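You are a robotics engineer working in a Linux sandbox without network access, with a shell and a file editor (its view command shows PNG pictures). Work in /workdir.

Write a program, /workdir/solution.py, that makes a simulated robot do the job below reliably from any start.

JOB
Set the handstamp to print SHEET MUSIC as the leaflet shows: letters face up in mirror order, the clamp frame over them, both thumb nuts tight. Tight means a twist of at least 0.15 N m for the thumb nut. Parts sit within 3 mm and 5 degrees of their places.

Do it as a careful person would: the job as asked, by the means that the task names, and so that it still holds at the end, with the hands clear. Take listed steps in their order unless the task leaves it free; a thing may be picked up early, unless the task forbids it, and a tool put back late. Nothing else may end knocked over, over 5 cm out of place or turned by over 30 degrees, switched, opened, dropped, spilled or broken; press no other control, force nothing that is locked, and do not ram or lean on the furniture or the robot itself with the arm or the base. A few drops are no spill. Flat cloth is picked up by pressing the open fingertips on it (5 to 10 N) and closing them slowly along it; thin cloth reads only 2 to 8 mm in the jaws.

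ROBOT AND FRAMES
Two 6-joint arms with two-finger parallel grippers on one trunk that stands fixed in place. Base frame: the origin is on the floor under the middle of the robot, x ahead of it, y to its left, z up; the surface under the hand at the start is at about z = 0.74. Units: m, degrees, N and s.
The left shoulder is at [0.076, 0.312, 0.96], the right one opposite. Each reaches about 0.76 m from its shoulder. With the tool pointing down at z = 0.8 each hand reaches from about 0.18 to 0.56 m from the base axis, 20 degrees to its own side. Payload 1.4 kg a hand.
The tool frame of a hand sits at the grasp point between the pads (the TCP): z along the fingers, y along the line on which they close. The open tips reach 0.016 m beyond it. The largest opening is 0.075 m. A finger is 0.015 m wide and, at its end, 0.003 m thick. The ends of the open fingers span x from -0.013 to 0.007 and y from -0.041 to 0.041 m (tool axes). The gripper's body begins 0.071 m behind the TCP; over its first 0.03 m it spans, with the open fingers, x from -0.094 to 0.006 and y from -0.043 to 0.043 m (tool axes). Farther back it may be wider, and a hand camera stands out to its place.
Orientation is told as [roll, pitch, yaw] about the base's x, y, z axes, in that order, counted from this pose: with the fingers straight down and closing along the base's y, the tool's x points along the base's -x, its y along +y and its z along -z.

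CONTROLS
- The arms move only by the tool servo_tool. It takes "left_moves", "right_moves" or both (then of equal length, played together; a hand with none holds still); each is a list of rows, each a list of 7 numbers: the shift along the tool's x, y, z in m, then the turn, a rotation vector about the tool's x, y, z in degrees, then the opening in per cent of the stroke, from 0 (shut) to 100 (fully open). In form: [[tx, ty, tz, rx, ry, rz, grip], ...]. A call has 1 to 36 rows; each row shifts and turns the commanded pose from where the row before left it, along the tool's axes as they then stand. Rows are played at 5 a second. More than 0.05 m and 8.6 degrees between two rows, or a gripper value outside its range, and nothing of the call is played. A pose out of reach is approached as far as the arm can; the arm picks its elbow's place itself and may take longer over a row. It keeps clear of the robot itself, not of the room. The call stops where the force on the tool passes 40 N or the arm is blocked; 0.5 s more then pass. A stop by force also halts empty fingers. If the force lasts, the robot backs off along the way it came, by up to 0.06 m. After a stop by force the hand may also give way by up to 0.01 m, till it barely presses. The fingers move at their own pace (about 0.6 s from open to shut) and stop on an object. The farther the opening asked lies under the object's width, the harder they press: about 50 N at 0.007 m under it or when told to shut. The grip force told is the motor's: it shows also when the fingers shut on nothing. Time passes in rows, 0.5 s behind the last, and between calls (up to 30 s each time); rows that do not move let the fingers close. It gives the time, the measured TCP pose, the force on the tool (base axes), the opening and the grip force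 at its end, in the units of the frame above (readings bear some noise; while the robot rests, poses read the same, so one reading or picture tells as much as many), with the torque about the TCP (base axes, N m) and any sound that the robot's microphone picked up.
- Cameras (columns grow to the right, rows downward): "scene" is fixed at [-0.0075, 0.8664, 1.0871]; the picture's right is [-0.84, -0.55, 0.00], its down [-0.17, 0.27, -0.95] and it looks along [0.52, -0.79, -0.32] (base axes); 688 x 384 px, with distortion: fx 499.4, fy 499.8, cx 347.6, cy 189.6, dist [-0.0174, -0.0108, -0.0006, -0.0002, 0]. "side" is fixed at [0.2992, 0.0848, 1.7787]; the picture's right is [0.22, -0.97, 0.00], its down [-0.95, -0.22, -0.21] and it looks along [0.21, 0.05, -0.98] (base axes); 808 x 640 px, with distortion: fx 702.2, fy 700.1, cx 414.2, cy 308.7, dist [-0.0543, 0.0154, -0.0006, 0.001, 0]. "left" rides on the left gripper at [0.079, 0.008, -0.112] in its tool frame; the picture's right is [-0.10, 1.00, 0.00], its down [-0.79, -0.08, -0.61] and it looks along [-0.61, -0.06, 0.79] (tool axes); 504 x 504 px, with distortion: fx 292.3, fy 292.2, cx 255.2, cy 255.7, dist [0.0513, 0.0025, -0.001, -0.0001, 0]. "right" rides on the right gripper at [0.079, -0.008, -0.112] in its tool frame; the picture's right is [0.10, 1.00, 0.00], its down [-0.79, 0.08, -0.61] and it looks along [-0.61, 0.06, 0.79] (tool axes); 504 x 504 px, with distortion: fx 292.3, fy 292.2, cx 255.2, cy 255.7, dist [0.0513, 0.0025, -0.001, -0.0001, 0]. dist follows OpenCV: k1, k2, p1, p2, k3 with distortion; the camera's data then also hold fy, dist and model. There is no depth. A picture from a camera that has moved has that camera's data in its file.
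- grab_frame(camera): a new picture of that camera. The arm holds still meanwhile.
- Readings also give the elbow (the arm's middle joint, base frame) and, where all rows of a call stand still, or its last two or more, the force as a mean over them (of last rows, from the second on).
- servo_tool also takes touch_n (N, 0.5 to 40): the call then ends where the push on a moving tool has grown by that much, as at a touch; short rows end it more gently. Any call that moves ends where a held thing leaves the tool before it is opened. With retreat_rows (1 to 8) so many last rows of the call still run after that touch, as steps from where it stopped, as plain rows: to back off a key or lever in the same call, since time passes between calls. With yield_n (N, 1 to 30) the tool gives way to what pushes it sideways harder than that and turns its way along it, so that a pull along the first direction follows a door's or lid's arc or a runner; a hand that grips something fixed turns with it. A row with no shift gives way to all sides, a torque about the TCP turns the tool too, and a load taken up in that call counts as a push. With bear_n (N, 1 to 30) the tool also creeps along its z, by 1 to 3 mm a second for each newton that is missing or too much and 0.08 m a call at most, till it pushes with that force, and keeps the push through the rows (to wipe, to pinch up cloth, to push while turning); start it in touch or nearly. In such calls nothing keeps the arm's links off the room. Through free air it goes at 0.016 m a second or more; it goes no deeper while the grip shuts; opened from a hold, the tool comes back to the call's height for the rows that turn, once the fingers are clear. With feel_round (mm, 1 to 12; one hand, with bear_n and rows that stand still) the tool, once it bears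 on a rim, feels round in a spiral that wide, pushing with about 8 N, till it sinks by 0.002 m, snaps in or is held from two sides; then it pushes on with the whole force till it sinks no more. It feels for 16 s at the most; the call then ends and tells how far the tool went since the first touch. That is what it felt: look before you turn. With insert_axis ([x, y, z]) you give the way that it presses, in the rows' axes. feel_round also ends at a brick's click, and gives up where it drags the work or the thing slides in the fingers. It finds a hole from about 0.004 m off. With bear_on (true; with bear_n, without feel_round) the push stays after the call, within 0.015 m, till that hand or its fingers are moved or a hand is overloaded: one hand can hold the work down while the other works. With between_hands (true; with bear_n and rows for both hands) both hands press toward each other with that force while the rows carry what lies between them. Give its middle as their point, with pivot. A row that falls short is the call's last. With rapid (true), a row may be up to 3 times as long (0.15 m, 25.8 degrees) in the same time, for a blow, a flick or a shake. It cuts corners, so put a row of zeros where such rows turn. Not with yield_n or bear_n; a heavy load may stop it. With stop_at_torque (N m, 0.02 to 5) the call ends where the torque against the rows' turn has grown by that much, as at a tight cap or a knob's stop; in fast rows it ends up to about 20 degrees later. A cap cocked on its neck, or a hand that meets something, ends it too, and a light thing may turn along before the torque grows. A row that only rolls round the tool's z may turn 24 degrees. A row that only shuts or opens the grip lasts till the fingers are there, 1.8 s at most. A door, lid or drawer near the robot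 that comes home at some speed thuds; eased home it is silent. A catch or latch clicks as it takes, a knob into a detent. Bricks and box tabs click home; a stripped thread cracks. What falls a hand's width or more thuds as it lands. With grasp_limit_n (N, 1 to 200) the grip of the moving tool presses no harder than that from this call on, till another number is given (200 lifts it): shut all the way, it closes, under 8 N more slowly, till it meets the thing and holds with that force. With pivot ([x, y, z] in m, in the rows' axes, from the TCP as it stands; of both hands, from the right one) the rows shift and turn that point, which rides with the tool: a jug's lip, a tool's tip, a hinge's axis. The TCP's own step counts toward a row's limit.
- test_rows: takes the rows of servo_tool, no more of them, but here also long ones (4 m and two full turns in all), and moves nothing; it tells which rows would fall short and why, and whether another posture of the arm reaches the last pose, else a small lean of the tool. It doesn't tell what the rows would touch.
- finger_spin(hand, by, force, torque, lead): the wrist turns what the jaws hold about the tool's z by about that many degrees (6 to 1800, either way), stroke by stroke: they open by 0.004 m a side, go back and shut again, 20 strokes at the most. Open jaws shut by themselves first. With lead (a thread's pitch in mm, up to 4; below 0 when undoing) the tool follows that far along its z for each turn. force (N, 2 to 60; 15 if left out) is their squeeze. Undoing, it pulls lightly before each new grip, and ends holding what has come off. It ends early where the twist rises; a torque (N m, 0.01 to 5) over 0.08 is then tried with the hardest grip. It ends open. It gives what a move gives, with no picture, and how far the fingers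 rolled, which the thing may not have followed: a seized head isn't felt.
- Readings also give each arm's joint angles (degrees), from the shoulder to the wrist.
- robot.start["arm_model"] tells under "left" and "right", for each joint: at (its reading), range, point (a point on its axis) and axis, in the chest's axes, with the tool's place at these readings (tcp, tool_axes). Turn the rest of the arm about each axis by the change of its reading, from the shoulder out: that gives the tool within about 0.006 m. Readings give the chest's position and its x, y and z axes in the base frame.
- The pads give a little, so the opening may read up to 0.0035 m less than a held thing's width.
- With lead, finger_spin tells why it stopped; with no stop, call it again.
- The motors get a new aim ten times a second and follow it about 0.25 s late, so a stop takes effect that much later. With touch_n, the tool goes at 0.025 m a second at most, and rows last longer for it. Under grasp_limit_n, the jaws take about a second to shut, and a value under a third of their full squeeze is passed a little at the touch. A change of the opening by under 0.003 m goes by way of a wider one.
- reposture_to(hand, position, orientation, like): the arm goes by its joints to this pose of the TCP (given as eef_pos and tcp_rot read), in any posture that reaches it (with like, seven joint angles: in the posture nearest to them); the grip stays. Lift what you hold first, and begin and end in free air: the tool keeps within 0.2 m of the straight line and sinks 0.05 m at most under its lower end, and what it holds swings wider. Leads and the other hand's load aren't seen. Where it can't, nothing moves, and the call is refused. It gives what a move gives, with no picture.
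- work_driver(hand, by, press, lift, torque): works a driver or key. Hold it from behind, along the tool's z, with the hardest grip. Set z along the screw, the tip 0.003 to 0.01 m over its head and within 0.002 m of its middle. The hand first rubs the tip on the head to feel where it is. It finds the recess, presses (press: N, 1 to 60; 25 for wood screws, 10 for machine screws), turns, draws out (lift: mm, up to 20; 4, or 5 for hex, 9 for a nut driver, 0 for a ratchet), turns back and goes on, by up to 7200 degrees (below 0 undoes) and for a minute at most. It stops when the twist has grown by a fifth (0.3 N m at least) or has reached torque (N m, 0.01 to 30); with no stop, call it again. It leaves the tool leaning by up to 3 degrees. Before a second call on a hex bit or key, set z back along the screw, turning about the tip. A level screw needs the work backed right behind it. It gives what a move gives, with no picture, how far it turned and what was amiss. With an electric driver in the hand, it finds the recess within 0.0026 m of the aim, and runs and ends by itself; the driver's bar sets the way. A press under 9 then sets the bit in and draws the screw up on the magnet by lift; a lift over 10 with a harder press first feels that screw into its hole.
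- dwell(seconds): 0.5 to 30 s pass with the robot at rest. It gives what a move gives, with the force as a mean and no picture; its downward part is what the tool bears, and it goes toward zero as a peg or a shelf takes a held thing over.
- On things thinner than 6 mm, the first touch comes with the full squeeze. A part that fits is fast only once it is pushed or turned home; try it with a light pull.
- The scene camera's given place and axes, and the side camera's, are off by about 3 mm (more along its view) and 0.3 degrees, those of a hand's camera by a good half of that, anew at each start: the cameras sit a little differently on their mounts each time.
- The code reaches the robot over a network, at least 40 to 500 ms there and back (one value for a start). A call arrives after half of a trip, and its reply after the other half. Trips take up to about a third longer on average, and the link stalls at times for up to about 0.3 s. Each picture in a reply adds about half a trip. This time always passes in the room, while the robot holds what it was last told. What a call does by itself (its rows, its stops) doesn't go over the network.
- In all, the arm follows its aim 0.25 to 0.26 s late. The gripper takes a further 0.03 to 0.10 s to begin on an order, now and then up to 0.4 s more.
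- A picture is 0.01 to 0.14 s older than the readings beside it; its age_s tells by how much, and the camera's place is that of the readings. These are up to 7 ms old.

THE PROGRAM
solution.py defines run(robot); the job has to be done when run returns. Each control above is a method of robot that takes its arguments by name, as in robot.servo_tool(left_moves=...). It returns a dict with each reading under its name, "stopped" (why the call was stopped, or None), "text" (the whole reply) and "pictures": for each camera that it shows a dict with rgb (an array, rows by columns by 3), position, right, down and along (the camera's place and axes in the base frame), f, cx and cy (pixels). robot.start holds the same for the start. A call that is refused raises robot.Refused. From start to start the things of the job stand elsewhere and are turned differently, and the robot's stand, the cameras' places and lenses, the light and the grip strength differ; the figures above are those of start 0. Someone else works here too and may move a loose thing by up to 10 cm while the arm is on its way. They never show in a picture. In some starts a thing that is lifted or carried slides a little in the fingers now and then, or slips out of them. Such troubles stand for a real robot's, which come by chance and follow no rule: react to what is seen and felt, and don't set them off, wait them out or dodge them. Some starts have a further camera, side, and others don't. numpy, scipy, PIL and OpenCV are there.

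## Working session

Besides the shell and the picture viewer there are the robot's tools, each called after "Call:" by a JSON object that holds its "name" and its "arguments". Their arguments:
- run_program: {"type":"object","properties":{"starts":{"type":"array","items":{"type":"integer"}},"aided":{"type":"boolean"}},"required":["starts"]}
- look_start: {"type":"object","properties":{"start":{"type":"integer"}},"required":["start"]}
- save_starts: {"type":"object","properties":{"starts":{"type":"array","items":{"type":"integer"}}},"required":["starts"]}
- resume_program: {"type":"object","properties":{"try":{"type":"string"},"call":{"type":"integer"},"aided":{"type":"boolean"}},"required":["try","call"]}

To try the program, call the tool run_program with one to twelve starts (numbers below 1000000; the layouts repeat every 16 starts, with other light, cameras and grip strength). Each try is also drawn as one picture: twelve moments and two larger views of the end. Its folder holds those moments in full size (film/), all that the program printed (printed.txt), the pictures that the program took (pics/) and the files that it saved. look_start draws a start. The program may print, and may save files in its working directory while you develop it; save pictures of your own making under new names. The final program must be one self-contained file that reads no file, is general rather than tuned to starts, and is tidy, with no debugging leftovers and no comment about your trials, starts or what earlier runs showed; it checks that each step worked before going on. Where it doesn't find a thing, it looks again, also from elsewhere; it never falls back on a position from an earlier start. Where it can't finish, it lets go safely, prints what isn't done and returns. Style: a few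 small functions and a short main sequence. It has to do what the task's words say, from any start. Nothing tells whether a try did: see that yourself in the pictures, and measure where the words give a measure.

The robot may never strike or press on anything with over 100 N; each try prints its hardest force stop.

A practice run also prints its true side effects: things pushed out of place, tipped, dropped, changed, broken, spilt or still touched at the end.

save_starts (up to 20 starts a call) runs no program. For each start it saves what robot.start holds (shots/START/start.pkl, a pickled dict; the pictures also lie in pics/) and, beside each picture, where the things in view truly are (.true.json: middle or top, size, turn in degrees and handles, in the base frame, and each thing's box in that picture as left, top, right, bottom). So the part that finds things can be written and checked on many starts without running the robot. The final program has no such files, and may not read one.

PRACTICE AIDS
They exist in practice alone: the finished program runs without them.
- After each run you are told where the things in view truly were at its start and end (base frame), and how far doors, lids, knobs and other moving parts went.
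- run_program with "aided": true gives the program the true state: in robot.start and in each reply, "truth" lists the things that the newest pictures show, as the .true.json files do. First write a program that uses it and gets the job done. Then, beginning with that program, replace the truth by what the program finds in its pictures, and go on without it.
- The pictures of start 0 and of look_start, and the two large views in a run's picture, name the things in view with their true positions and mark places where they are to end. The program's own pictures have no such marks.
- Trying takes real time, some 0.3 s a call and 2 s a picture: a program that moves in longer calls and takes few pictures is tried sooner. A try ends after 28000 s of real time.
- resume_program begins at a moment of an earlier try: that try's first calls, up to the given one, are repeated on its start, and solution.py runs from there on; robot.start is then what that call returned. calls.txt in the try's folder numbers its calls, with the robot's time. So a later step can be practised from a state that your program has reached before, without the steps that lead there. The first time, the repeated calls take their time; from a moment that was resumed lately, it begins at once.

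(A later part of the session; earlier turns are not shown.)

```bash
cd /workdir/w/src; cat 00_head.py 10_geometry.py 20_shapes.py 30_arm.py
```

```text
"""Sets the handstamp: letter blocks into the mount, the clamp frame over them, the thumb nuts tight.

Lengths are in mm and angles in degrees; poses are 4 x 4 matrices. Unless said otherwise they are
told in the bench frame: its origin lies on the board under the middle of the mount as that is first
seen, x runs across the rows and away from the robot, y along the rows to the left and z up.
"""
from dataclasses import dataclass

import cv2
import numpy as np
from scipy.optimize import least_squares
from scipy.spatial.transform import Rotation

ROWS = {20: "SHEET", -20: "MUSIC"}      # x of a row of pockets: its word, which runs to the left
X, Y, Z = np.eye(3)
SAME = np.eye(4)
RANDOM = np.random.default_rng(0)


class Trouble(Exception):
    """A step that did not work."""


# ---------------------------------------------------------------------------------------- geometry

def pose(turn=(0, 0, 0), shift=(0, 0, 0)):
    """Poses from rotation vectors and shifts."""
    turn, shift = np.broadcast_arrays(np.asarray(turn, float), np.asarray(shift, float))
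    result = np.zeros(turn.shape[:-1] + (4, 4))
    matrices = Rotation.from_rotvec(np.radians(turn.reshape(-1, 3))).as_matrix()
    result[..., :3, :3] = matrices.reshape(turn.shape + (3,))
    result[..., :3, 3] = shift
    result[..., 3, 3] = 1
    return result


def turned(axis, angles):
    return pose(np.multiply.outer(angles, axis))


def shifted(shift):
    return pose(shift=shift)


def twist(poses):
    """Rotation vectors and shifts of poses, six numbers each."""
    turn = Rotation.from_matrix(poses[..., :3, :3].reshape(-1, 3, 3)).as_rotvec(degrees=True)
    return np.concatenate([turn.reshape(poses.shape[:-2] + (3,)), poses[..., :3, 3]], -1)


def nudged(start, change):
    """A pose turned about its own origin and shifted, both along the outer axes."""
    result = pose(change[..., :3]) @ start
    result[..., :3, 3] = start[..., :3, 3] + change[..., 3:]
    return result


def carry(poses, points):
    """Points, given in the frame of each pose, in the outer frame."""
    return points @ np.swapaxes(poses[..., :3, :3], -1, -2) + poses[..., None, :3, 3]


def combos(*pose_lists):
    """All products of one pose from each list."""
    result = np.eye(4)[None]
    for poses in pose_lists:
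        result = (result[:, None] @ np.reshape(poses, (1, -1, 4, 4))).reshape(-1, 4, 4)
    return result


def length(vectors):
    return np.linalg.norm(vectors, axis=-1)


def unit(vectors):
    return vectors / (length(vectors)[..., None] + 1e-9)


def angle_between(a, b):
    return np.degrees(np.arccos(np.clip((unit(a) * unit(b)).sum(-1), -1, 1)))


def grid(*axes):
    return np.stack(np.meshgrid(*axes, indexing="ij"), -1).reshape(-1, len(axes))


inv = np.linalg.inv


# ------------------------------------------------------------------------------------------ shapes

WOOD, TYPE, BRASS, BROWN, GREEN, METAL = range(6)


class Box:
    """An upright box: its colour, its size in x and y, its bottom and top, and its middle."""

    def __init__(self, colour, size, bottom, top, at=(0, 0)):
        self.colour = colour
        self.middle = np.array([*at, (bottom + top) / 2])
        self.half = np.array([*size, top - bottom]) / 2

    def excess(self, points):
        return np.abs(points - self.middle) - self.half

    def distance(self, points):
        excess = self.excess(points)
        return length(np.maximum(excess, 0)) + np.minimum(excess.max(-1), 0)

    def ticks(self, axis, step):
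        count = int(np.ceil(2 * self.half[axis] / step))
        return (np.arange(count) + 0.5) * 2 / count - 1

    def edges(self, step):
        """Rows of a point on an edge and the normals of the two faces that meet there."""
        axes = np.eye(3)
        return [(self.middle + self.half * (t * axes[k] + a + b), a, b)
                for k in range(3) for t in self.ticks(k, step)
                for a in (axes[k - 1], -axes[k - 1]) for b in (axes[k - 2], -axes[k - 2])]

    def patches(self, step):
        """Rows of a point on a face and the normal there, as long as the patch is large."""
        rows, axes = [], np.eye(3)
        for k in range(3):
            spots = grid(self.ticks(k - 1, step), self.ticks(k - 2, step))
            area = 4 * self.half[k - 1] * self.half[k - 2] / len(spots)
            rows += [(self.middle + self.half * (n + u * axes[k - 1] + v * axes[k - 2]), n * area)
                     for u, v in spots for n in (axes[k], -axes[k])]
        return rows


class Rod(Box):
    """An upright cylinder."""

    def __init__(self, colour, diameter, bottom, top, at=(0, 0)):
        super().__init__(colour, (diameter, diameter), bottom, top, at)

    def excess(self, points):
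        offset = points - self.middle
        return np.stack([length(offset[..., :2]), np.abs(offset[..., 2])], -1) - self.half[1:]

    def spokes(self, step):
        count = max(10, int(2 * np.pi * self.half[0] / step))
        return turned(Z, np.arange(count) * 360 / count)[:, :3, 0]

    def edges(self, step):
        return [(self.middle + self.half * (a + b), a, b) for a in self.spokes(step) for b in (Z, -Z)]

    def patches(self, step):
        spokes, heights, rings = self.spokes(step), self.ticks(2, step), (self.ticks(0, 2 * step) + 1) / 2
        arc = 2 * np.pi * self.half[0] / len(spokes)
        side = [(self.middle + self.half * (a + t * Z), a * arc * 2 * self.half[2] / len(heights))
                for a in spokes for t in heights]
        return side + [(self.middle + self.half * (r * a + b), b * arc * r * self.half[0] / len(rings))
                       for a in spokes for r in rings for b in (Z, -Z)]


class Shape:
    """Solids less holes, with points along the edges and coloured patches on the surface."""

    def __init__(self, solids, holes=(), step=3):
        self.solids, self.holes = solids, holes
        points, a, b = np.moveaxis([row for s in (*solids, *holes) for row in s.edges(step / 2)], 1, 0)
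        filled = sum(self.distance(points + 0.1 * (i * a + j * b)) < 0 for i in (1, -1) for j in (1, -1))
        self.edge, self.along = points[filled == 1], np.cross(a, b)[filled == 1]
        rows = [(*row, np.full(3, s.colour)) for s in solids for row in s.patches(step)]
        points, normals, colours = np.moveaxis(rows, 1, 0)
        outer = (self.distance(points + 0.1 * unit(normals)) > 0) & (self.distance(points - 0.1 * unit(normals)) < 0)
        self.patch, self.normal, self.colour = points[outer], normals[outer], colours[outer, 0].astype(int)
        self.radius = length(self.edge).max()

    def distance(self, points):
        distance = np.min([s.distance(points) for s in self.solids], 0)
        return np.max([distance] + [-h.distance(points) for h in self.holes], 0)

    def hides(self, points, eye):
        """Whether the shape stands between each point and the eye."""
        steps = np.array([0.6, 1.5, 3, 5, 8, 12, 17, 23, 30, 38, 48])[:, None, None]
        return (self.distance(points + steps * unit(eye - points)) < -0.02).any(0)


TABLE_Z, POCKET_Z, MOUNT_Z, FRAME_Z, NUT_Z, STUD_Z = -7, 14, 24, 27, 40, 42
PITCH, STUDS = 21.5, ((0, 92), (0, -92))
POCKETS = [(letter, (x, (k - 2) * PITCH)) for x, word in ROWS.items() for k, letter in enumerate(word)]

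BOARD = Shape([Box(GREEN, (240, 720), TABLE_Z, 0, (30, 0))], step=24)
STUD = Shape([Rod(BRASS, 6, MOUNT_Z, STUD_Z)])
SLAB = Shape([Box(BROWN, (84, 220), 0, MOUNT_Z)] + [Rod(BRASS, 6, MOUNT_Z, STUD_Z, at) for at in STUDS], step=7)
MOUNT = Shape(SLAB.solids, [Box(BROWN, (24.8, 18.8), POCKET_Z, MOUNT_Z, at) for _, at in POCKETS], step=6)
REST = Shape([Box(WOOD, (72, 100), 0, 14, (102, 0))], step=8)
FRAME = Shape([Box(METAL, size, -3, 3) for size in ((76, 124), (28, 212))],
              [Box(METAL, (19.3, 106), -3, 3, (x, 0)) for x in ROWS] + [Rod(METAL, 7.5, -3, 3, at) for at in STUDS], step=5)
BLOCK = Shape([Box(WOOD, (24, 18), -18, -8), Box(WOOD, (18, 18), -8, 15), Box(TYPE, (16.4, 16.4), 15, 16.7)])
NUT = Shape([Rod(BRASS, 25.5, -4, 4), Rod(BRASS, 23.5, -5, 5), Rod(BRASS, 13.5, -10, -5)], [Rod(BRASS, 6, -10, 5)])


# --------------------------------------------------------------------------------------------- arm

UPPER_ARM, FOREARM, WRIST_LINK, SHOULDER_AHEAD, ELBOW_BEND = 264, 252, 73.9, 20.2, 13.77
WRIST_TO_TCP = np.array([44, 0, 166.35])
JOINT_RANGE = np.array([(-120, 120), (-88, 118), (ELBOW_BEND + 7, 175), (-88, 88), (2, 178), (-118, 118)])
STIFFNESS = np.radians([80, 80, 80, 10, 10, 10]) * 1000     # of the joints, in N mm a degree
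DEAD_BAND = np.array([0.16, 0.35, 0.25, 0.22, 0.18, 0.17])  # how far friction keeps each joint behind its aim
CAMERA_PLACE = {"left": pose((-28.45, -31.36, 91.76), (78.9, 7.9, -111.9)),
                "right": pose((-30.57, -27.72, 81.08), (79.0, -7.7, -111.6))}
# How far the truth may lie from the readings: joint zeros, the camera's mount, the shoulder's place.
FAULT_SIZE = np.array([0.1, 1, 1, 3, 3, 3] + [0.15] * 3 + [0.3] * 3 + [0.7, 0.7, 3, 25, 25, 10])
BASE_PLATE = Box(METAL, (400, 2000), -167, -103, (-100, 0))     # the robot's own, in a shoulder's frame
# Outline of a finger in the tool frame: x, z, and the finger's thickness there.
FINGER = np.array([(7, -50, 25), (7, -13, 7), (7, 16, 2.5), (-6, 16, 2.5), (-30, -10, 6),
                   (-50, -28, 8), (-75, -43, 8), (-97, -50, 25)])


def hand_points(opening, step=4):
    """Points along the hand's edges, in the tool frame."""
    outline = np.vstack([np.linspace(a, b, int(length(a - b) / step / (1 if max(a[1], b[1]) > 0 else 2.2)) + 2)[:-1]
                         for a, b in zip(FINGER, np.roll(FINGER, -1, 0))])
    fingers = [(x, side * (opening / 2 + k * thick), z) for x, z, thick in outline for side in (1, -1) for k in (0, 1)]
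    return np.vstack([fingers, grid(np.linspace(-95, 6, 6 if step < 9 else 2), np.linspace(-43, 43, 5), (-66,)),
                      grid((-95, 6), (-50, 50), (-100,)), grid((-80, -8), (-35, 35), (-130, -160, -190)),
                      [(x, y, z) for x, z in ((70, -118), (88, -104), (103, -119)) for y in (-22, 0, 22)]])


HULL = hand_points(50, 99)


class Arm:
    """One arm: its kinematics, its faults as learnt from sightings of the mount, and its moves."""

    def __init__(self, robot, name):
        self.robot, self.name, self.side = robot, name, 1 if name == "left" else -1
        self.shoulder = shifted(1000 * np.array(robot.start["chest position"]) + (60, 300 * self.side, 0))
        self.stand = self.shoulder.copy()
        self.faults, self.sightings, self.camera_shifts = np.zeros(18), [], []
        self.reading, self.grip, self.load, self.in_hand = robot.start, 75, None, None
        self.told, self.mishaps, self.still = self.joints, [], False
        self.aim = None         # while it pushes on something: the joint angles that it strives for

    def forward(self, joints):
        """Tool poses in the shoulder's frame."""
        swing, lift, elbow, pitch, side, roll = np.moveaxis(joints, -1, 0)
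        return (turned(Z, -self.side * swing) @ shifted(SHOULDER_AHEAD * X)
                @ turned(Y, lift) @ shifted(UPPER_ARM * Z)
                @ turned(Y, elbow - ELBOW_BEND) @ shifted(FOREARM * Z)
                @ turned(Y, pitch + ELBOW_BEND) @ shifted(WRIST_LINK * Z)
                @ turned(X, self.side * (90 - side)) @ turned(Z, -self.side * roll) @ shifted(WRIST_TO_TCP))

    def inverse(self, tools):
        """Joint angles for tool poses in the shoulder's frame, and the reach left over."""
        x, y, z = np.moveaxis(tools[..., :3, 3] - tools[..., :3, :3] @ WRIST_TO_TCP, -1, 0)
        swing = np.arctan2(y, x)
        ahead = np.cos(swing)[..., None] * tools[..., 0, :3] + np.sin(swing)[..., None] * tools[..., 1, :3]
        aside = np.cos(swing)[..., None] * tools[..., 1, :3] - np.sin(swing)[..., None] * tools[..., 0, :3]
        slope = np.arctan2(ahead[..., 2], tools[..., 2, 2]) % (2 * np.pi)
        out = np.hypot(x, y) - SHOULDER_AHEAD - WRIST_LINK * np.sin(slope)
        up = z - WRIST_LINK * np.cos(slope)
        span = np.hypot(out, up)
        bend = np.arccos(np.clip((span ** 2 - UPPER_ARM ** 2 - FOREARM ** 2) / (2 * UPPER_ARM * FOREARM), -1, 1))
        lift = np.arctan2(out, up) - np.arctan2(FOREARM * np.sin(bend), UPPER_ARM + FOREARM * np.cos(bend))
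        joints = np.stack([-self.side * swing, lift, bend, slope - lift - bend,
                           self.side * np.arcsin(np.clip(aside[..., 2], -1, 1)),
                           -self.side * np.arctan2(aside[..., 0], aside[..., 1])], -1)
        return np.degrees(joints) + (0, 0, ELBOW_BEND, -ELBOW_BEND, 90, 0), UPPER_ARM + FOREARM - span

    def read(self, key):
        return np.array(self.reading[f"{self.name}_{key}"])

    @property
    def joints(self):
        tool = shifted(1000 * self.read("eef_pos"))
        tool[:3, :3] = Rotation.from_euler("xyz", self.read("tcp_rot"), degrees=True).as_matrix() * (-1, 1, -1)
        return self.inverse(inv(self.shoulder) @ tool)[0]

    @property
    def opening(self):
        return 1000 * float(self.read("opening"))

    @property
    def tool(self):
        return self.tool_at(self.joints)

    def tool_at(self, joints, faults=None):
        faults = self.faults if faults is None else faults
        return nudged(self.stand, faults[12:]) @ self.forward(joints + faults[:6])

    def camera(self, faults=None):
        """The camera's pose in the tool frame."""
        measured = np.median(self.camera_shifts or [np.zeros(6)], 0) + (self.faults if faults is None else faults)[6:12]
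        return CAMERA_PLACE[self.name] @ pose(measured[:3], measured[3:])

    def solve(self, tools):
        """Joint readings that truly bring the tool to these poses, and the room, in about mm, that is left there."""
        tools = inv(nudged(self.stand, self.faults[12:])) @ tools
        joints, spare = self.inverse(tools)
        joints = joints - self.faults[:6]
        to_ends = np.minimum(joints - JOINT_RANGE[:, 0], JOINT_RANGE[:, 1] - joints).min(-1)
        room = np.array(np.minimum(3 * to_ends, 2 * spare))
        near = (room > 0) & (np.minimum(tools[..., 0, 3], carry(tools, [-WRIST_TO_TCP])[..., 0, 0]) < 270)
        gap = BASE_PLATE.distance(carry(self.forward(joints[near]), HULL)).min(-1)
        room[near] = np.minimum(room[near], 2 * (gap - 12))
        return joints, room

    def learn(self, joints, bench_in_camera, information):
        """Adds a sighting of the bench and fits the faults to all sightings."""
        play = np.diag([0.1, 0.1, 0.1, 0.7, 0.7, 0.7]) ** 2
        weight = np.linalg.cholesky(inv(inv(information + 1e-6 * np.eye(6)) + play)).T
        self.sightings.append((joints, bench_in_camera, weight))
        joints, benches, weights = map(np.array, zip(*self.sightings))

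        def misfit(faults):
            errors = twist(self.tool_at(joints, faults) @ self.camera(faults) @ benches)
            errors = (weights @ errors[..., None])[..., 0]
            softened = errors / (1 + (length(errors)[:, None] / 6) ** 2) ** 0.25
            return np.concatenate([softened.ravel(), faults / FAULT_SIZE])

        self.faults = least_squares(misfit, self.faults, x_scale=FAULT_SIZE, max_nfev=12).x

    def play(self, rows, **options):
        """Plays rows of (turn, shift) with the present grip; tells why they were stopped, if so."""
        rows = [[*map(float, row[3:] / 1000), *map(float, row[:3]), float(self.grip) / 0.75] for row in rows]
        for first in range(0, len(rows), 36):
            try:
                self.reading = self.robot.servo_tool(**{f"{self.name}_moves": rows[first:first + 36]}, **options)
            except self.robot.Refused as refusal:
                raise Trouble(f"a move was refused ({refusal})") from refusal
            self.still = False
            if self.reading["stopped"]:
                return self.reading["stopped"]
        return None

    def follow(self, waypoints, pace=35, **options):
        """Goes through joint readings, straight in the joints' space, by pace mm a row at most."""
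        last = self.joints if self.aim is None else self.aim
        lag = np.clip(self.told - last, -DEAD_BAND, DEAD_BAND)
        path = [last + lag]
        for goal in np.clip(waypoints, *JOINT_RANGE.T):
            lag, last = np.clip(lag + 3 * (goal - last), -DEAD_BAND, DEAD_BAND), goal
            fine = self.forward(np.linspace(path[-1], goal + lag, 12))
            step = twist(inv(fine[:-1]) @ fine[1:])
            count = 11 * max(length(step[:, :3]).max() / 7.5, length(step[:, 3:]).max() / pace)
            path += list(np.linspace(path[-1], goal + lag, int(count) + 2)[1:])
        path[-1:] = path[-2] + np.outer((0.6, 0.9, 1, 1), path[-1] - path[-2])      # ease to a stop
        tools, self.told, self.aim = self.forward(np.array(path)), path[-1], None
        return self.play(twist(inv(tools[:-1]) @ tools[1:]), **options)

    def push(self, stages, point, pace=5, **options):
        """Goes through stages of (tool pose, force), bending the soft joints so that a point pushes with that force."""
        aims = []
        for tool, force in stages:
            joints = self.solve(tool)[0]
            levers = (carry(self.tool_at(joints + 0.01 * np.eye(6)), [point]) - carry(self.tool_at(joints), [point]))[:, 0]
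            aims.append(joints + np.degrees(levers / 0.01) @ force / STIFFNESS)
        stopped = self.follow(aims, pace, **options)
        self.aim = None if stopped else aims[-1]
        return stopped

    def move(self, goal, pace=20, **options):
        """Moves the tool straight to a pose."""
        start = self.tool
        change = np.concatenate([twist(goal @ inv(start))[:3], goal[:3, 3] - start[:3, 3]])
        shares = np.linspace(0, 1, int(length(change) / pace) + 2)[1:, None]
        stopped = self.follow(self.solve(nudged(start, shares * change))[0], 45, **options)
        if self.short_of(goal) > 3:
            self.rest()
        return stopped

    def short_of(self, goal):
        return length(twist(inv(goal) @ self.tool))

    def settle(self, goal, within):
        """Makes good what the tool has fallen short of a goal, if that is much."""
        for leniency in (1, 1, 1.3, 1.6, 2):
            if self.short_of(goal) > within * leniency:
                self.move(goal)

    def rest(self):
        """Waits until the arm has stopped swaying."""
        for _ in range(6):
            if not self.still:
                before, self.reading = self.tool, self.robot.dwell(seconds=0.5)
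                self.still = self.short_of(before) < 0.6

    def open_to(self, width, **options):
        self.grip = float(np.clip(width, 0, 75))
        self.play(np.zeros((1, 6)), **options)
```

```bash
cd /workdir/w/src; cat 40_vision.py; sed -n 1,170p 50_bench.py
```

```text
# ------------------------------------------------------------------------------------------ vision

# For each colour, the range of its hue (0 red, 90 yellow) and of its saturation.
TINTS = np.array([(52, 70, 0.2, 0.8), (-18, 25, 0.16, 9), (65, 100, 0.5, 9), (20, 58, 0.07, 9),
                  (140, 195, 0.09, 0.4), (-999, 999, -9, 0.13)], np.float32)


class View:
    """A picture from a hand's camera, with the camera's pose and a map for each colour."""

    def __init__(self, arm, picture):
        self.arm, self.joints, self.lens = arm, arm.joints, {k: picture[k] for k in ("f", "fy", "cx", "cy", "dist")}
        self.pose = arm.tool @ arm.camera()
        rgb = picture["rgb"].astype(np.float32)
        grey = rgb[390:470, 170:340].mean((0, 1))           # the gripper's body
        self.rgb = cv2.GaussianBlur(rgb * grey[1] / grey, (0, 0), 0.6)
        red, blue = (np.log((self.rgb[..., k] + 2) / (self.rgb[..., 1] + 2)) for k in (0, 2))
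        hue, saturation = (np.degrees(np.arctan2(-blue, red)) + 90) % 360 - 90, np.hypot(red, blue)
        self.colours = np.clip([np.minimum(np.minimum(hue - a, b - hue) / 4, np.minimum(saturation - c, d - saturation) / 0.05)
                                for a, b, c, d in TINTS], -1, 1)
        self.colours[TYPE] = np.maximum(self.colours[TYPE], np.minimum(self.colours[METAL], 0.1))
        self.clear = self.beside_hand(arm)
        self.colours *= self.clear

    def beside_hand(self, arm):
        mask = np.ones(self.rgb.shape[:2], np.uint8)
        mask[338:] = 0
        for side in (1, -1):
            for piece in (FINGER[1:5], FINGER[[0, 1, 4, 5, 6, 7]]):
                points = [(x, side * (arm.opening / 2 + k * thick), z) for x, z, thick in piece for k in (0, 1)]
                pixels = self.pixels(carry(inv(arm.camera()), np.array(points)))
                cv2.fillConvexPoly(mask, cv2.convexHull(pixels.round().astype(np.int32)), 0)
        return cv2.erode(mask, np.ones((5, 5)), borderValue=0)

    def pixels(self, points):
        """Where points, given in the camera's frame, show."""
        flat = np.clip(points[..., :2] / np.maximum(points[..., 2:], 1), -2, 2)
        square = (flat ** 2).sum(-1, keepdims=True)
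        k1, k2, p1, p2, _ = self.lens["dist"]
        bent = flat * (1 + square * (k1 + square * k2) + 2 * flat @ [[p2], [p1]]) + square * (p2, p1)
        return bent * (self.lens["f"], self.lens["fy"]) + (self.lens["cx"], self.lens["cy"])

    def project(self, points, place=SAME):
        return self.pixels(carry(inv(self.pose) @ place, points))

    def point_at(self, pixel, height):
        """The point at this height that shows at a pixel."""
        matrix = np.array([[self.lens["f"], 0, self.lens["cx"]], [0, self.lens["fy"], self.lens["cy"]], Z])
        flat = cv2.undistortPoints(np.array([[pixel]], float), matrix, np.array(self.lens["dist"]))[0, 0]
        ray = self.pose[:3, :3] @ (*flat, 1)
        return self.pose[:3, 3] + ray * (height - self.pose[2, 3]) / min(ray[2], -0.05)

    def sees(self, pixels):
        index = np.clip(pixels.round().astype(int), 0, len(self.clear) - 1)
        return self.clear[index[..., 1], index[..., 0]] > 0

    def shows(self, points, around):
        """Whether points are in the picture and hidden neither by the hand nor by any (shape, pose)."""
        shown = self.sees(self.project(points))
        for shape, place in around:
            local, eye = carry(inv(place), points), (inv(place) @ self.pose)[:3, 3]
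            near = shown & (length(local) < shape.radius + 50)
            shown[near] = ~shape.hides(local[near], eye)
        return shown

    def outline(self, shape, place, margin=0):
        """The mask of a shape, widened by a margin in mm."""
        mask = np.zeros_like(self.clear)
        corners = grid((-1, 1), (-1, 1), (-1, 1))
        for solid in shape.solids:
            rim = np.array([row[0] for row in solid.edges(9)]) if isinstance(solid, Rod) else solid.middle + solid.half * corners
            points = carry(inv(self.pose) @ place, rim + margin * np.sign(rim - solid.middle))
            cv2.fillConvexPoly(mask, cv2.convexHull(self.pixels(points).round().astype(np.int32)), 1)
        return mask > 0

    def match(self, shape, places, colours):
        """For each pose, the area in pixels that shows the shape's colours, less the area that does not."""
        in_camera = inv(self.pose) @ places
        points = carry(in_camera, shape.patch)
        facing = -(shape.normal @ np.swapaxes(in_camera[..., :3, :3], -1, -2) * points).sum(-1)
        index = np.clip(self.pixels(points).round().astype(int), 0, len(self.clear) - 1)
        areas = np.maximum(facing, 0) / np.maximum(points[..., 2], 30) ** 3
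        return (areas * colours[shape.colour, index[..., 1], index[..., 0]]).sum(-1) * self.lens["f"] ** 2

    def find_edges(self, pixels, normals, reach):
        """The way along each normal to the nearest clear edge, and that edge's strength from 0 to 1."""
        steps = np.arange(-reach - 1, reach + 1.01, 0.5)
        profile = 0
        for aside in (-1, 0, 1):
            at = pixels[:, None] + steps[:, None] * normals[:, None] + aside * normals[:, None, ::-1] * (1, -1)
            profile = profile + cv2.remap(self.rgb, at.astype(np.float32), None, cv2.INTER_LINEAR) / 3
        slope = length(profile[:, 2:] - profile[:, :-2])
        before, peak, after = slope[:, :-2], slope[:, 1:-1], slope[:, 2:]
        merit = ((peak >= before) & (peak > after)) * np.minimum(peak, 25) * np.exp(-(steps[2:-2] / reach) ** 2)
        best = np.arange(len(pixels)), merit.argmax(1)
        between = (before - after)[best] / np.minimum((before - 2 * peak + after)[best], -1e-6) / 4
        return steps[2:-2][best[1]] + np.clip(between, -0.5, 0.5), np.clip((peak[best] - 3) / 10, 0, 1) * (merit[best] > 0)


@dataclass
class Fit:
    pose: np.ndarray
    change: np.ndarray      # from the starting pose, in units of the spread
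    support: float          # share of the edges that were found
    information: np.ndarray


def seek(view, shape, start, spread, colours=None, rounds=7):
    """The change of a pose, within about the spread (a 6 x 6 matrix), that fits the colours best."""
    colours = view.colours if colours is None else colours
    mean, scatter = np.zeros(6), np.eye(6)
    for _ in range(rounds):
        tries = np.vstack([mean, RANDOM.multivariate_normal(mean, scatter, 120)])
        scores = view.match(shape, nudged(start, tries @ spread.T), colours)
        order = np.argsort(0.003 * abs(scores.max()) * (tries ** 2).sum(1) - scores)
        mean, scatter = tries[order[:15]].mean(0), 0.8 * np.cov(tries[order[:15]].T) + 0.2 * scatter
    return mean, scores[0]


def fit_edges(view, edge, along, start, spread, change, reaches):
    """Draws points on edges to the edges in the picture, seeking less far each time."""
    place = nudged(start, spread @ change)
    for reach in reaches:
        pixels = view.project(edge, place)
        normals = unit(view.project(edge + 0.1 * along, place) - pixels)[:, ::-1] * (1, -1)
        offsets, strength = view.find_edges(pixels, normals, reach)
        slopes = ((view.project(edge, nudged(place, 0.01 * np.eye(6))) - pixels) * normals).sum(-1).T / 0.01
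        step = np.zeros(6)
        for _ in range(5):
            errors = offsets - slopes @ spread @ step
            weights = strength / (1 + (4 * errors / reach) ** 2)
            information = slopes.T * weights @ slopes
            step = np.linalg.solve(spread.T @ information @ spread + np.eye(6),
                                   spread.T @ slopes.T @ (weights * offsets) - change)
        change = change + step
        place = nudged(start, spread @ change)
    return Fit(place, change, np.mean(strength * np.exp(-(errors / 0.7) ** 2)), information)


def refine(view, pieces, start, spread, change=np.zeros(6), around=(), reaches=(4, 3, 2, 1.5)):
    """Fits the visible edges of pieces that move as one. They, and what may hide them, are lists of (shape, pose)."""
    edge = np.vstack([carry(at, shape.edge) for shape, at in pieces])
    along = np.vstack([shape.along @ at[:3, :3].T for shape, at in pieces])
    place = nudged(start, spread @ change)
    shown = view.shows(carry(place, edge), [(shape, place @ at) for shape, at in pieces] + list(around))
    if shown.sum() < 12:
        return Fit(place, change, 0, np.zeros((6, 6)))
    return fit_edges(view, edge[shown], along[shown], start, spread, change, reaches)


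def find_fingertips(view):
    """Where the camera sits on the hand, as a change of its drawn place; from the open fingers' outline."""
    corners = np.array([(7, 51.9, -30), (7, 44.5, -12.4), (7, 39.7, 14.5), (6.3, 37.3, 14.5), (-5.4, 37.5, 16), (-30, 38.5, -10)])
    pieces = [(a + (b - a) * t, unit(b - a)) for a, b, count in zip(corners, corners[1:], (10, 14, 3, 5, 14))
              for t in np.arange(1, count + 1) / (count + 1)]
    edge, along = np.moveaxis(np.vstack([pieces, np.multiply(pieces, (1, -1, 1))]), 1, 0)
    drawn = CAMERA_PLACE[view.arm.name]
    fit = fit_edges(view, edge, along, view.pose @ inv(drawn), spread_of([0.4] * 3 + [5] * 3), np.zeros(6), (10, 8, 5, 3, 2, 1.5))
    return twist(inv(drawn) @ inv(fit.pose) @ view.pose)


def arc(middle, radii, start, end):
    angles = np.radians(np.linspace(start, end, 12))
    return list(np.add(middle, np.stack([np.cos(angles), np.sin(angles)], 1) * radii))


# The strokes of the mirrored letters on a block's top, whose x runs to the letter's head.
GLYPHS = {"T": [[(6, -4.5), (6, 4.5)], [(6, 0), (-5.5, 0)]],
          "I": [[(6, -2), (6, 2)], [(6, 0), (-6, 0)], [(-6, -2), (-6, 2)]],
          "H": [[(5.7, 4.5), (-5.7, 4.5)], [(5.7, -4.5), (-5.7, -4.5)], [(0, 4.5), (0, -4.5)]],
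          "E": [[(6, 4), (6, -4.2), (-6, -4.2), (-6, 4)], [(0, -4.2), (0, 2.2)]],
          "M": [[(-5.7, 5), (5.7, 5), (-1.5, 0), (5.7, -5), (-5.7, -5)]],
          "U": [[(5.5, 4.5)] + arc((-1.5, 0), (4.5, 4.5), 90, 270) + [(5.5, -4.5)]],
          "C": [arc((0, 0), (6, 5.2), 140, 400)],
          "S": [arc((3, 0), (3, 4.3), 60, -170) + arc((-3, 0), (3, 4.3), 10, 240)]}
SYMMETRIC = "HIS"


def redness(rgb):
    return np.clip((rgb[..., 0] - 1.5 * rgb[..., 1] + 0.5 * rgb[..., 2]) / (rgb[..., 0] + 20), 0, 0.4)


def read_letter(view, place):
    """The letter on a block, the block's pose turned to the letter's head, and how sure the reading is."""
    ticks = np.arange(-40, 41) / 4
    rgb = cv2.remap(view.rgb, view.project(grid(ticks, ticks, (18,)), place).reshape(81, 81, 2).astype(np.float32),
                    None, cv2.INTER_LINEAR)
    red, scores = redness(rgb), []
    for letter, strokes in GLYPHS.items():
        glyph = np.zeros((65, 65), np.uint8)
        cv2.polylines(glyph, [np.round(np.fliplr(s) * 4 + 32).astype(np.int32) for s in strokes], False, 255, 8)
        glyph = cv2.GaussianBlur(glyph.astype(np.float32), (0, 0), 2)
        scores += [(cv2.matchTemplate(red, np.rot90(glyph, k).copy(), cv2.TM_CCOEFF_NORMED).max(), letter, 90 * k)
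                   for k in range(2 if letter in SYMMETRIC else 4)]
    (best, letter, turn), (second, _, _) = sorted(scores, reverse=True)[:2]
    return letter, place @ turned(Z, turn), min(best - 0.6, 2 * (best - second))


def find_type(view, mount, around):
    """The mount's pose that lays the strokes of the set letters on the red in the picture."""
    points = np.array([(*point + at, POCKET_Z + 36) for letter, at in POCKETS for stroke in GLYPHS[letter]
                       for a, b in zip(stroke, stroke[1:]) for point in np.linspace(a, b, int(length(np.subtract(a, b))) + 1)])
    points, ticks = carry(mount, points), np.arange(-24, 25) / 4
    points = points[view.shows(points, around)]
    if len(points) < 40:
        return mount
    shifts = grid(ticks, ticks, (0,))
    red = cv2.GaussianBlur(redness(view.rgb), (0, 0), 1.2)
    scores = cv2.remap(red, view.project(points + shifts[:, None]).astype(np.float32), None, cv2.INTER_LINEAR).mean(1)
    return shifted(shifts[scores.argmax()]) @ mount


def spread_of(sizes, axes=np.eye(3)):
    """How far a pose may be off: three turns and three shifts along the given axes."""
    return np.kron(np.eye(2), axes) * sizes


# ------------------------------------------------------------------------------------------- bench

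SAFE_Z = 64                             # the hand travels with its lowest point above this
DOWN = turned(Y, 180)                   # the tool pointing down, its camera towards the robot
WARM = [WOOD, TYPE, BRASS, BROWN]
ON_REST = shifted((102, 0, 17))         # the frame on its wooden rest
RESTING = {BLOCK: [shifted(18 * Z), pose(90 * X, 9 * Z), pose(97.4 * Y, 9.7 * Z)],
           NUT: [shifted(10 * Z), pose(45 * X, 11.8 * Z)],
           FRAME: [shifted(3 * Z)], MOUNT: [SAME]}      # how things lie on level ground


@dataclass(eq=False)
class Part:
    shape: Shape
    pose: np.ndarray
    letter: str = None
    done: bool = False

    @property
    def at(self):
        return self.pose[:3, 3]


def upright(place):
    return bool(place[2, 2] > 0.8)


def is_round(shape, place):
    """Whether a thing is the same however it is turned on the ground."""
    return shape is NUT and upright(place)


def ground(points, things=()):
    """The height of the table, the board or a large thing's top under each point."""
    height = np.full(len(points), float(TABLE_Z))
    for shape, place in [(BOARD, SAME), *things]:
        if shape not in (BLOCK, NUT):
            body = shape.solids[0]
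            over = body.excess(carry(inv(place), points))[:, :2].max(-1) <= 0
            height[over] = np.maximum(height[over], place[2, 3] + body.middle[2] + body.half[2])
    return height


def at_rest(shape, place, things=()):
    """The pose in which a thing comes to lie if it is let go near the ground."""
    rests = RESTING[shape][:1] if upright(place) else RESTING[shape]
    rests = combos(rests, turned(Z, np.arange(0, 360, 5 if shape is NUT else 180)))
    rest = rests[(rests[:, 2, :3] @ place[2, :3]).argmax()]
    (a, b), (c, d) = (place @ inv(rest))[:2, :2]
    foot = (*place[:2, 3], ground(place[None, :3, 3], things)[0])
    return pose(np.degrees(np.arctan2(c - b, a + d)) * Z, foot) @ rest


def lowest(arm, tools):
    """Height of the lowest point of the hand and of what it holds."""
    points = hand_points(arm.opening)
    if arm.load:
        points = np.vstack([points, carry(arm.in_hand, arm.load.shape.edge[::5])])
    return carry(tools, points)[..., 2].min(-1)


def inside_area(points):
    """How far points keep from what may stand around the work: the leaflet behind, things aside."""
    x, y, z = np.moveaxis(points, -1, 0)
    return np.minimum(222 + 0.4 * np.minimum(z, 250) - x, np.maximum(490 - np.abs(y), z - 135))


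def travel(arm, joints):
    """Goes to joint readings on a way that keeps the hand high."""
    for _ in range(3):
        start = arm.joints
        floor = min(SAFE_Z, lowest(arm, arm.tool_at(np.array([start, joints]))).min()) - 4
        for rise in (0, 4, 8, 14, 22, 32):
            lift = np.array([0, -rise, 0.6 * rise, 0.4 * rise, 0, 0])
            way = [start + lift, joints + lift] * (rise > 0) + [joints]
            tools = arm.tool_at(np.vstack([np.linspace(a, b, 15) for a, b in zip([start] + way, way)]))
            if lowest(arm, tools).min() >= floor and inside_area(carry(tools, hand_points(75))).min() > -10:
                break
        arm.follow(way)
        arm.rest()
        if arm.short_of(arm.tool_at(joints)) < 12:
            return
    raise Trouble(f"the {arm.name} arm did not get where it was sent")


def park(arm):
    if length(arm.joints - PARKED) > 15:
        travel(arm, PARKED)


PARKED = np.array([-40, 0, 95, 85, 90, -40])
VIEWPOINTS = combos(turned(Z, np.arange(0, 360, 15)), turned(Y, (-50, -40, -30, -20, -10, 0, 10, 20, 30)),
                    turned(X, (-30, -15, 0, 15, 30)), DOWN)


def viewpoints(arm, target, distance):
    """Joint readings from which the tool points at a target, and how far off upright each sight line is."""
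    tools = combos(shifted(target), VIEWPOINTS, shifted(-distance * Z))
    joints, room = arm.solve(tools)
    tools, joints = tools[room > 15], joints[room > 15]
    points = carry(tools, hand_points(75)[::3])
    free = (lowest(arm, tools) > SAFE_Z) & (inside_area(points).min(-1) > 10) & (np.abs(joints[:, 4] - 90) < 60)
    return joints[free], angle_between((tools[free] @ arm.camera())[:, :3, 3] - target, Z)


class Bench:
    """What is known of the parts, and the ways of looking that keep it up to date."""

    def __init__(self, robot):
        self.arms = [Arm(robot, "left"), Arm(robot, "right")]
        self.mount, self.parts, self.lost_at = SAME, [Part(FRAME, ON_REST)], np.zeros(3)
        for arm in self.arms:
            arm.stand = shifted((-500, 0, -747)) @ arm.stand

    def things(self, but=None):
        """(shape, pose) of all that stands on the board or the table."""
        held = [arm.load for arm in self.arms] + [but]
        return [(MOUNT, self.mount), (REST, SAME)] + [(p.shape, p.pose) for p in self.parts if p not in held]

    def loose(self, shape):
        return [part for part in self.parts if part.shape is shape and not part.done]

    def fitted(self, shape, at=None):
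        """The parts of a kind that are in place, or only the one at a spot of the mount."""
        return [part for part in self.parts if part.shape is shape and part.done
                and (at is None or length((inv(self.mount) @ part.pose)[:2, 3] - at) < 5)]

    def forget(self, part, near):
        self.parts, self.lost_at = [p for p in self.parts if p is not part], near * (1, 1, 0)

    def move_mount(self, mount):
        mount = at_rest(MOUNT, mount)
        for part in self.parts:
            if part.done:
                part.pose = mount @ inv(self.mount) @ part.pose
        self.mount = mount

    def nearest_first(self, point):
        return sorted(self.arms, key=lambda arm: length(arm.stand[:3, 3] - point))

    def go(self, arm, joints):
        """Brings one arm to joint readings, with the other out of its way."""
        park(self.arms[arm is self.arms[0]])
        travel(arm, joints)

    def look(self, arm):
        """Takes a picture, and notes in it the mount's pose as this arm reads it now."""
        arm.rest()
        view = View(arm, arm.robot.grab_frame(camera=arm.name)["pictures"][arm.name])
        view.mount, view.registered = self.mount, False
        if len(arm.camera_shifts) < 9 and arm.grip == 75:
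            arm.camera_shifts.append(find_fingertips(view))
            view.pose = arm.tool @ arm.camera()
        if arm.load and arm.load.shape is FRAME:
            view.mount = find_type(view, self.mount, [(FRAME, arm.tool @ arm.in_hand)])
        elif arm.sightings:
            self.register(view)
        return view

    def register(self, view):
        """Where the mount or the board shows, the arm learns from it, and a creeping mount is followed."""
        arm, doubt = view.arm, max(1, 5 - len(view.arm.sightings))
        fixed = self.fitted(BLOCK) + self.fitted(FRAME)
        pieces = [(shape, inv(self.mount) @ place) for shape, place in [(BOARD, SAME)] + [(p.shape, p.pose) for p in fixed]]
        around = [(p.shape, arm.tool @ arm.in_hand if p is arm.load else p.pose) for p in self.parts if p not in fixed]
        fit = fit_mount(view, self.mount, doubt * np.array([0.4, 0.4, 0.5, 2.5, 2.5, 2]), pieces, around + [(REST, SAME)])
        if fit.support > 0.35:
            in_camera = inv(view.pose) @ fit.pose
            arm.learn(view.joints, in_camera @ inv(self.mount), fit.information / 4)
            view.pose = arm.tool @ arm.camera()
```

```bash
cd /workdir/w/src; sed -n 171,450p 50_bench.py
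```

```text
            view.mount = view.pose @ in_camera
            view.registered = view.sees(view.project(MOUNT.edge, view.mount)).mean() > 0.4
            if view.registered and fixed:
                self.move_mount(self.mount @ pose(*np.split(0.4 * twist(inv(self.mount) @ view.mount), 2)))

    def look_at(self, arm, target, distance, unlike=(), slant=0):
        """Looks down on a target at about some slant, from near where the arm is or else unlike some joint readings."""
        joints, slants = viewpoints(arm, np.array(target, float), distance)
        if not len(joints):
            return None
        cost = np.abs(slants - slant) + 0.08 * length(joints - arm.joints)
        if len(unlike):
            cost = np.maximum(np.abs(slants - slant), 35 - slant) - 0.5 * np.minimum(length(joints[:, None] - unlike).min(1), 90)
        self.go(arm, joints[cost.argmin()])
        return self.look(arm)

    def find_mount(self, arm):
        """Looks about for the mount, wherever it stands; gives the view that shows it and its fit."""
        targets = [self.mount[:3, 3] + (x, y, 0) for x in (0, -150, 120) for y in (0, 200 * arm.side, -200 * arm.side)]
        pieces = [(p.shape, inv(self.mount) @ p.pose) for p in self.fitted(BLOCK) + self.fitted(FRAME)]
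        for _ in range(14):
            view = self.look_at(arm, targets.pop(0), 220) if targets else None
            spot = view and brown_spot(view)
            if spot is None:
                continue
            fit = fit_mount(view, shifted(spot * (1, 1, 0)), [3, 3, 20, 25, 25, 12], pieces if arm.sightings else [(BOARD, SAME)])
            if fit.support > 0.4 and view.sees(view.project(MOUNT.edge, fit.pose)).mean() > 0.8:
                return view, fit
            targets.insert(0, spot + RANDOM.normal(0, 15, 3) * (1, 1, 0))
        raise Trouble("the mount was not found")

    def check_mount(self, arm):
        """Makes sure that the mount stands where it did, and finds it anew if not."""
        view = self.look_at(arm, self.mount[:3, 3], 220)
        if not (view and view.registered):
            self.move_mount(self.find_mount(arm)[1].pose)

    def calibrate(self, arm):
        """Ties the bench frame to the mount and looks at it from many postures, so that the arm learns its faults."""
        view, fit = self.find_mount(arm)
        level = pose(twist(fit.pose)[:3] * Z, fit.pose[:3, 3] * (1, 1, 0))
        for other in self.arms:
            other.stand = other.stand if other.sightings else inv(level) @ other.stand
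        arm.learn(view.joints, inv(view.pose) @ fit.pose, fit.information / 4)
        for distance in (220, 200, 180, 150, 200, 120, 160, 100, 130):
            self.look_at(arm, (0, 30 * arm.side, MOUNT_Z), distance, [s[0] for s in arm.sightings])
        if len(arm.sightings) < 5:
            raise Trouble(f"the {arm.name} camera did not see the mount often enough")

    def unexplained(self, view, but=None, on_top=False):
        """The colour maps without the warm colours of what is known; on top of the mount only its brown is left out."""
        things = [(STUD, self.mount @ shifted((*at, 0))) for at in STUDS] + self.things(but)[on_top:]
        colours = view.colours.copy()
        colours[WARM] *= ~np.any([view.outline(shape, place, 3) for shape, place in things if shape is not FRAME], 0)
        colours[BROWN] *= not on_top
        return colours

    def notice(self, view, on_top=False):
        """Forgets loose parts that are gone from their places and adds those that newly show."""
        for part in self.loose(BLOCK) + self.loose(NUT):
            if part is not view.arm.load and view.shows(carry(part.pose, part.shape.edge[::7]), self.things(part)).mean() > 0.9:
                if (view.colours[[WOOD, TYPE, BRASS]].max(0) > 0.5)[view.outline(part.shape, part.pose)].mean() < 0.1:
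                    self.forget(part, part.at)
        if not self.loose(FRAME) + self.fitted(FRAME):
            self.parts += fit_frame(view, self.things())
        colours = self.unexplained(view, None, on_top)
        for patch in patches(view, colours[[WOOD, BRASS] if on_top else WARM]):
            for _ in range(4):
                part = fit_loose(view, patch, colours, self.things(), 32 if on_top else 8)
                if part is None or any(length(part.at - other.at) < 16 for other in self.parts):
                    break
                if part.at[2] > 22 and not on_top:
                    break
                self.parts.append(part)
                identify(view, part)
                rest = ~view.outline(part.shape, part.pose, 3)
                colours, patch = colours * rest, patch & rest

    def refit(self, view, part):
        """Corrects a loose part's pose from a view and reads its letter. Tells whether it is there, or None if hidden."""
        around = self.things(part)
        if view.shows(carry(part.pose, part.shape.edge), around).mean() < (0.25 if part.shape is FRAME else 0.6):
            return None
        starts, colours = [part.pose], self.unexplained(view, part, True)
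        if part.shape is NUT and part.pose[2, 2] < 0.99:        # from afar a standing nut may seem to lean
            starts.append(at_rest(NUT, shifted(part.at), around))
        fit = max((fit_resting(view, part.shape, start, colours, around) for start in starts), key=lambda fit: fit.support)
        if not plausible(view, part.shape, fit):
            return False
        part.pose = fit.pose
        identify(view, part)
        return True

    def examine(self, part, view=None):
        """Looks at a part, from several sides if need be, to place and read it; forgets it if it is not there."""
        tried, found = [], False
        for distance in (50, 80, 120):
            for arm in self.nearest_first(part.at):
                view = view or self.look_at(arm, part.at, distance + 1.3 * part.shape.radius, tried)
            if view:
                tried.append(view.joints)
                found |= bool(self.refit(view, part))
                self.notice(view)
            if part not in self.parts or found and (part.letter or part.shape is not BLOCK or not upright(part.pose)):
                return
            view = None
        if not found:
            self.forget(part, part.at)

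    def proofread(self, blocks, view=None):
        """Looks at set blocks from several sides; those that do not show as they should count as loose again."""
        tried, least_slant = [], 0 if view else 24          # only a slanted view tells how high a letter stands
        for distance in (110, 140, 90, 170, 120):
            target = np.mean([block.at for block in blocks], 0)
            for arm in self.nearest_first(target):
                view = view or self.look_at(arm, target, distance, tried, 38)
            if view:
                tried.append(view.joints)
                seen_as = view.mount @ inv(self.mount)
                blocks = [b for b in blocks if not reads_right(view, b.letter, seen_as @ b.pose, least_slant)]
            if not blocks:
                return True
            view = None
        for block in blocks:
            block.done = False
        return False

    def height_of(self, part):
        """How high a part that is in place on the mount truly sits, from slanted views; infinite if it does not show."""
        tried, sizes = [], [2, 2, 0.5, 0.7, 0.7, 5]
        for distance in (110, 140, 90):
            for arm in self.nearest_first(part.at):
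                if view := self.look_at(arm, part.at, distance + part.shape.radius / 2, tried, 45):
                    tried.append(view.joints)
                    seen_as = view.mount @ inv(self.mount)
                    around = [(shape, seen_as @ place) for shape, place in self.things(part)]
                    fits = [refine(view, [(part.shape, SAME)], seen_as @ part.pose, spread_of(sizes), rise * np.eye(6)[5], around)
                            for rise in (-0.6, 0, 0.6, 1.2, 2)]
                    best = max(fits, key=lambda fit: fit.support)
                    if view.registered and best.support > 0.4:
                        return (inv(view.mount) @ best.pose)[2, 3]
                    break
        return np.inf

    def survey(self, centre=(0, 0, 0), enough=lambda: False):
        """Looks over the table, from the centre outward, until all is seen or enough has been found."""
        unseen = grid(np.arange(-270, 211, 40), np.arange(-440, 441, 40), (10.0,))
        midline = np.mean([arm.stand[1, 3] for arm in self.arms])
        for arm in self.nearest_first(centre):
            while not enough() and (own := unseen[arm.side * (unseen[:, 1] - midline) >= 0]).size:
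                first = own[length(own - centre).argmin()]
                target = own[length((own - first) * (1.5, 1, 1)) < 200].mean(0) + RANDOM.normal(0, 6, 3) * (1, 1, 0)
                view = self.look_at(arm, target, 200) or self.look_at(arm, target, 280)
                seen = length(unseen - target) < 45
                if view:
                    self.notice(view)
                    seen |= plain_in(view, unseen)
                unseen = unseen[~seen]


def plain_in(view, points):
    """Whether parts at these points would show whole, near enough and from high enough."""
    rays = view.pose[:3, 3] - points
    around = points[:, None] + 25 * np.vstack([np.eye(3), -np.eye(3)])
    return view.sees(view.project(around)).all(-1) & (length(rays) < 430) & (angle_between(rays, Z) < 48)


def patches(view, colours):
    """Masks of the small patches of these colours that stand free in the picture, within the work's area."""
    warm = (colours.max(0) > 0.3).astype(np.uint8)
    count, labels, stats, middles = cv2.connectedComponentsWithStats(cv2.morphologyEx(warm, cv2.MORPH_CLOSE, np.ones((5, 5))))
    rim = cv2.erode(view.clear, np.ones((5, 5)), borderValue=0) == 0
    for k in np.nonzero(stats[1:, 4] > 40)[0] + 1:
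        point = view.point_at(middles[k], 8)
        distance, patch = length(point - view.pose[:3, 3]), labels == k
        small = stats[k, 2:4].max() * distance / view.lens["f"] < 150
        within = distance < 460 and inside_area(point) > -20 and point[0] > view.arm.stand[0, 3] + 110
        if small and within and rim[patch].sum() < np.sqrt(stats[k, 4]):
            yield patch


def identify(view, part):
    if part.shape is BLOCK and angle_between(view.pose[:3, 3] - part.at, part.pose[:3, 2]) < 62:
        letter, place, sureness = read_letter(view, part.pose)
        if sureness > 0.12:
            part.letter, part.pose = letter, place


def reads_right(view, letter, place, least_slant):
    """Whether a letter shows at its place, the right way round, in a view that is slanted enough."""
    read, turned_to, sureness = read_letter(view, place)
    slanted = least_slant <= angle_between(view.pose[:3, 3] - place[:3, 3], Z) < 62
    return slanted and read == letter and sureness > 0.08 and np.allclose(turned_to, place)


def plausible(view, shape, fit):
    """Whether enough of a fitted part's edges and colours show."""
    tint = view.match(shape, fit.pose, view.colours) / (view.match(shape, fit.pose, np.ones_like(view.colours)) + 1)
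    return fit.support > (0.55 if shape is FRAME else 0.3) and tint > -0.2 and fit.support + tint / 2 > 0.55


def fit_loose(view, patch, colours, around, height):
    """The part, lying in one of its ways, that best explains the thick of a patch at about some height."""
    depth = cv2.distanceTransform(patch.astype(np.uint8), cv2.DIST_L2, 5)
    point, found = view.point_at(np.unravel_index(depth.argmax(), depth.shape)[::-1], height), []
    if depth.max() * length(point - view.pose[:3, 3]) < 3.5 * view.lens["f"]:
        return None
    brass = float((colours[BRASS][depth > 0.4 * depth.max()] > 0).mean())
    spots = grid(*[np.arange(-16, 17, 4)] * 2, (0,)) + point
    spots[:, 2] = ground(spots, around)
    for shape in [BLOCK] * (brass < 0.6) + [NUT] * (brass > 0.15):
        for rest in RESTING[shape]:
            places = combos(shifted(spots), turned(Z, np.arange(0, 1 if is_round(shape, rest) else 360, 20)), rest)
            best = places[view.match(shape, places, colours).argmax()]
            for turn in (0, 90 if upright(rest) else 180) if shape is BLOCK else range(0, 360, 360 if upright(rest) else 45):
                fit = fit_resting(view, shape, nudged(best, turn * np.eye(6)[2]), colours, around)
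                found.append((view.match(shape, fit.pose, colours), fit, shape))
    most = max(max(area for area, _, _ in found), 1)
    area, fit, shape = max(found, key=lambda f: f[0] / most + f[1].support)
    whole = view.match(shape, fit.pose, np.ones_like(colours))
    return Part(shape, fit.pose) if area > 0.1 * whole and plausible(view, shape, fit) else None


def fit_resting(view, shape, start, colours, around):
    """Fits a part that rests on the ground; by a step in the ground it may lean."""
    def fit_with(tilt, rise):
        spread = spread_of([tilt, tilt, 0.1 if is_round(shape, start) else 3 if shape is FRAME else 12, 5, 5, rise])
        fits = [refine(view, [(shape, SAME)], start, spread, seek(view, shape, start, spread, colours)[0], around, (3, 2, 1.5, 1.5))]
        if shape is FRAME:      # its grey is much like the table's, so its edges get a try of their own
            fits.append(refine(view, [(shape, SAME)], start, spread, np.zeros(6), around, (8, 6, 4, 3, 2, 1.5, 1.5)))
        return max(fits, key=lambda fit: fit.support)

    heights = ground(carry(start, shape.edge[::9]), around)
    fit = fit_with(5 if shape is NUT and not upright(start) else 0.7, 2)
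    if np.ptp(heights) > 0 or heights.max() > 15:
        leaning = fit_with({BLOCK: 15, NUT: 25, FRAME: 4}[shape], 4)
        fit = leaning if leaning.support > fit.support + 0.05 else fit
    return fit


def fit_frame(view, around):
    """The clamp frame, in a list, if it shows anywhere on the ground: found by its grey and its long edges."""
    edges = cv2.Canny(np.clip(view.rgb, 0, 255).astype(np.uint8), 30, 70)
    nearness = np.exp(-cv2.distanceTransform(255 - edges, cv2.DIST_L2, 3) / 4) * view.clear
    spots = grid(np.arange(-260, 231, 6), np.arange(-400, 401, 6), (0.0,))
    spots[:, 2] = ground(spots, around) + 3
    spots, top, found = spots[plain_in(view, spots)], FRAME.edge[FRAME.edge[:, 2] == 3][::3], []
    for turn in turned(Z, np.arange(-90, 90, 5)) if len(spots) else []:
        pixels = view.project(carry(turn, top) + spots[:, None]).astype(np.float32)
        scores = cv2.remap(nearness * (view.colours[METAL] > -1), pixels, None, cv2.INTER_LINEAR).mean(1)
        found += [(scores[k], shifted(spots[k]) @ turn) for k in np.argsort(-scores)[:3]]
    fits = [fit_resting(view, FRAME, place, view.colours, around) for _, place in sorted(found, key=lambda f: -f[0])[:6]]
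    best = max(fits, key=lambda fit: fit.support, default=None)
    return [Part(FRAME, best.pose)] if best and plausible(view, FRAME, best) else []


def fit_mount(view, start, sizes, pieces, around=()):
    """Fits the mount and the pieces that go with it; in doubt by the outer edges first, since pockets look alike."""
    spread, fits = spread_of(sizes), []
    for attempt in range(2 if sizes[3] > 3 else 0, 5):
        guess = seek(view, SLAB, start, spread, rounds=10)[0] if attempt > 1 else np.zeros(6)
        if attempt:
            guess = refine(view, [(SLAB, SAME)] + pieces, start, spread, guess, around, (10, 8, 6, 4, 3)).change
        fits.append(refine(view, [(MOUNT, SAME)] + pieces, start, spread, guess, around, (4, 3, 2, 1.5, 1.5)))
        if fits[-1].support > 0.6 or fits[-1].support == 0:
            break
    return max(fits, key=lambda fit: fit.support - 0.004 * length(fit.change) ** 2)


def brown_spot(view):
    """The middle of the largest brown patch within the green board."""
    green = cv2.morphologyEx((view.colours[GREEN] > 0.5).astype(np.uint8), cv2.MORPH_OPEN, np.ones((9, 9)))
    if green.sum() < 2000:
        return None
    board = cv2.fillConvexPoly(np.zeros_like(green), cv2.convexHull(cv2.findNonZero(green)), 1)
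    brown = cv2.morphologyEx(board * (view.colours[BROWN] > 0), cv2.MORPH_OPEN, np.ones((5, 5)))
    count, _, stats, middles = cv2.connectedComponentsWithStats(brown)
    return view.point_at(middles[1 + stats[1:, 4].argmax()], MOUNT_Z) if count > 1 else None
```

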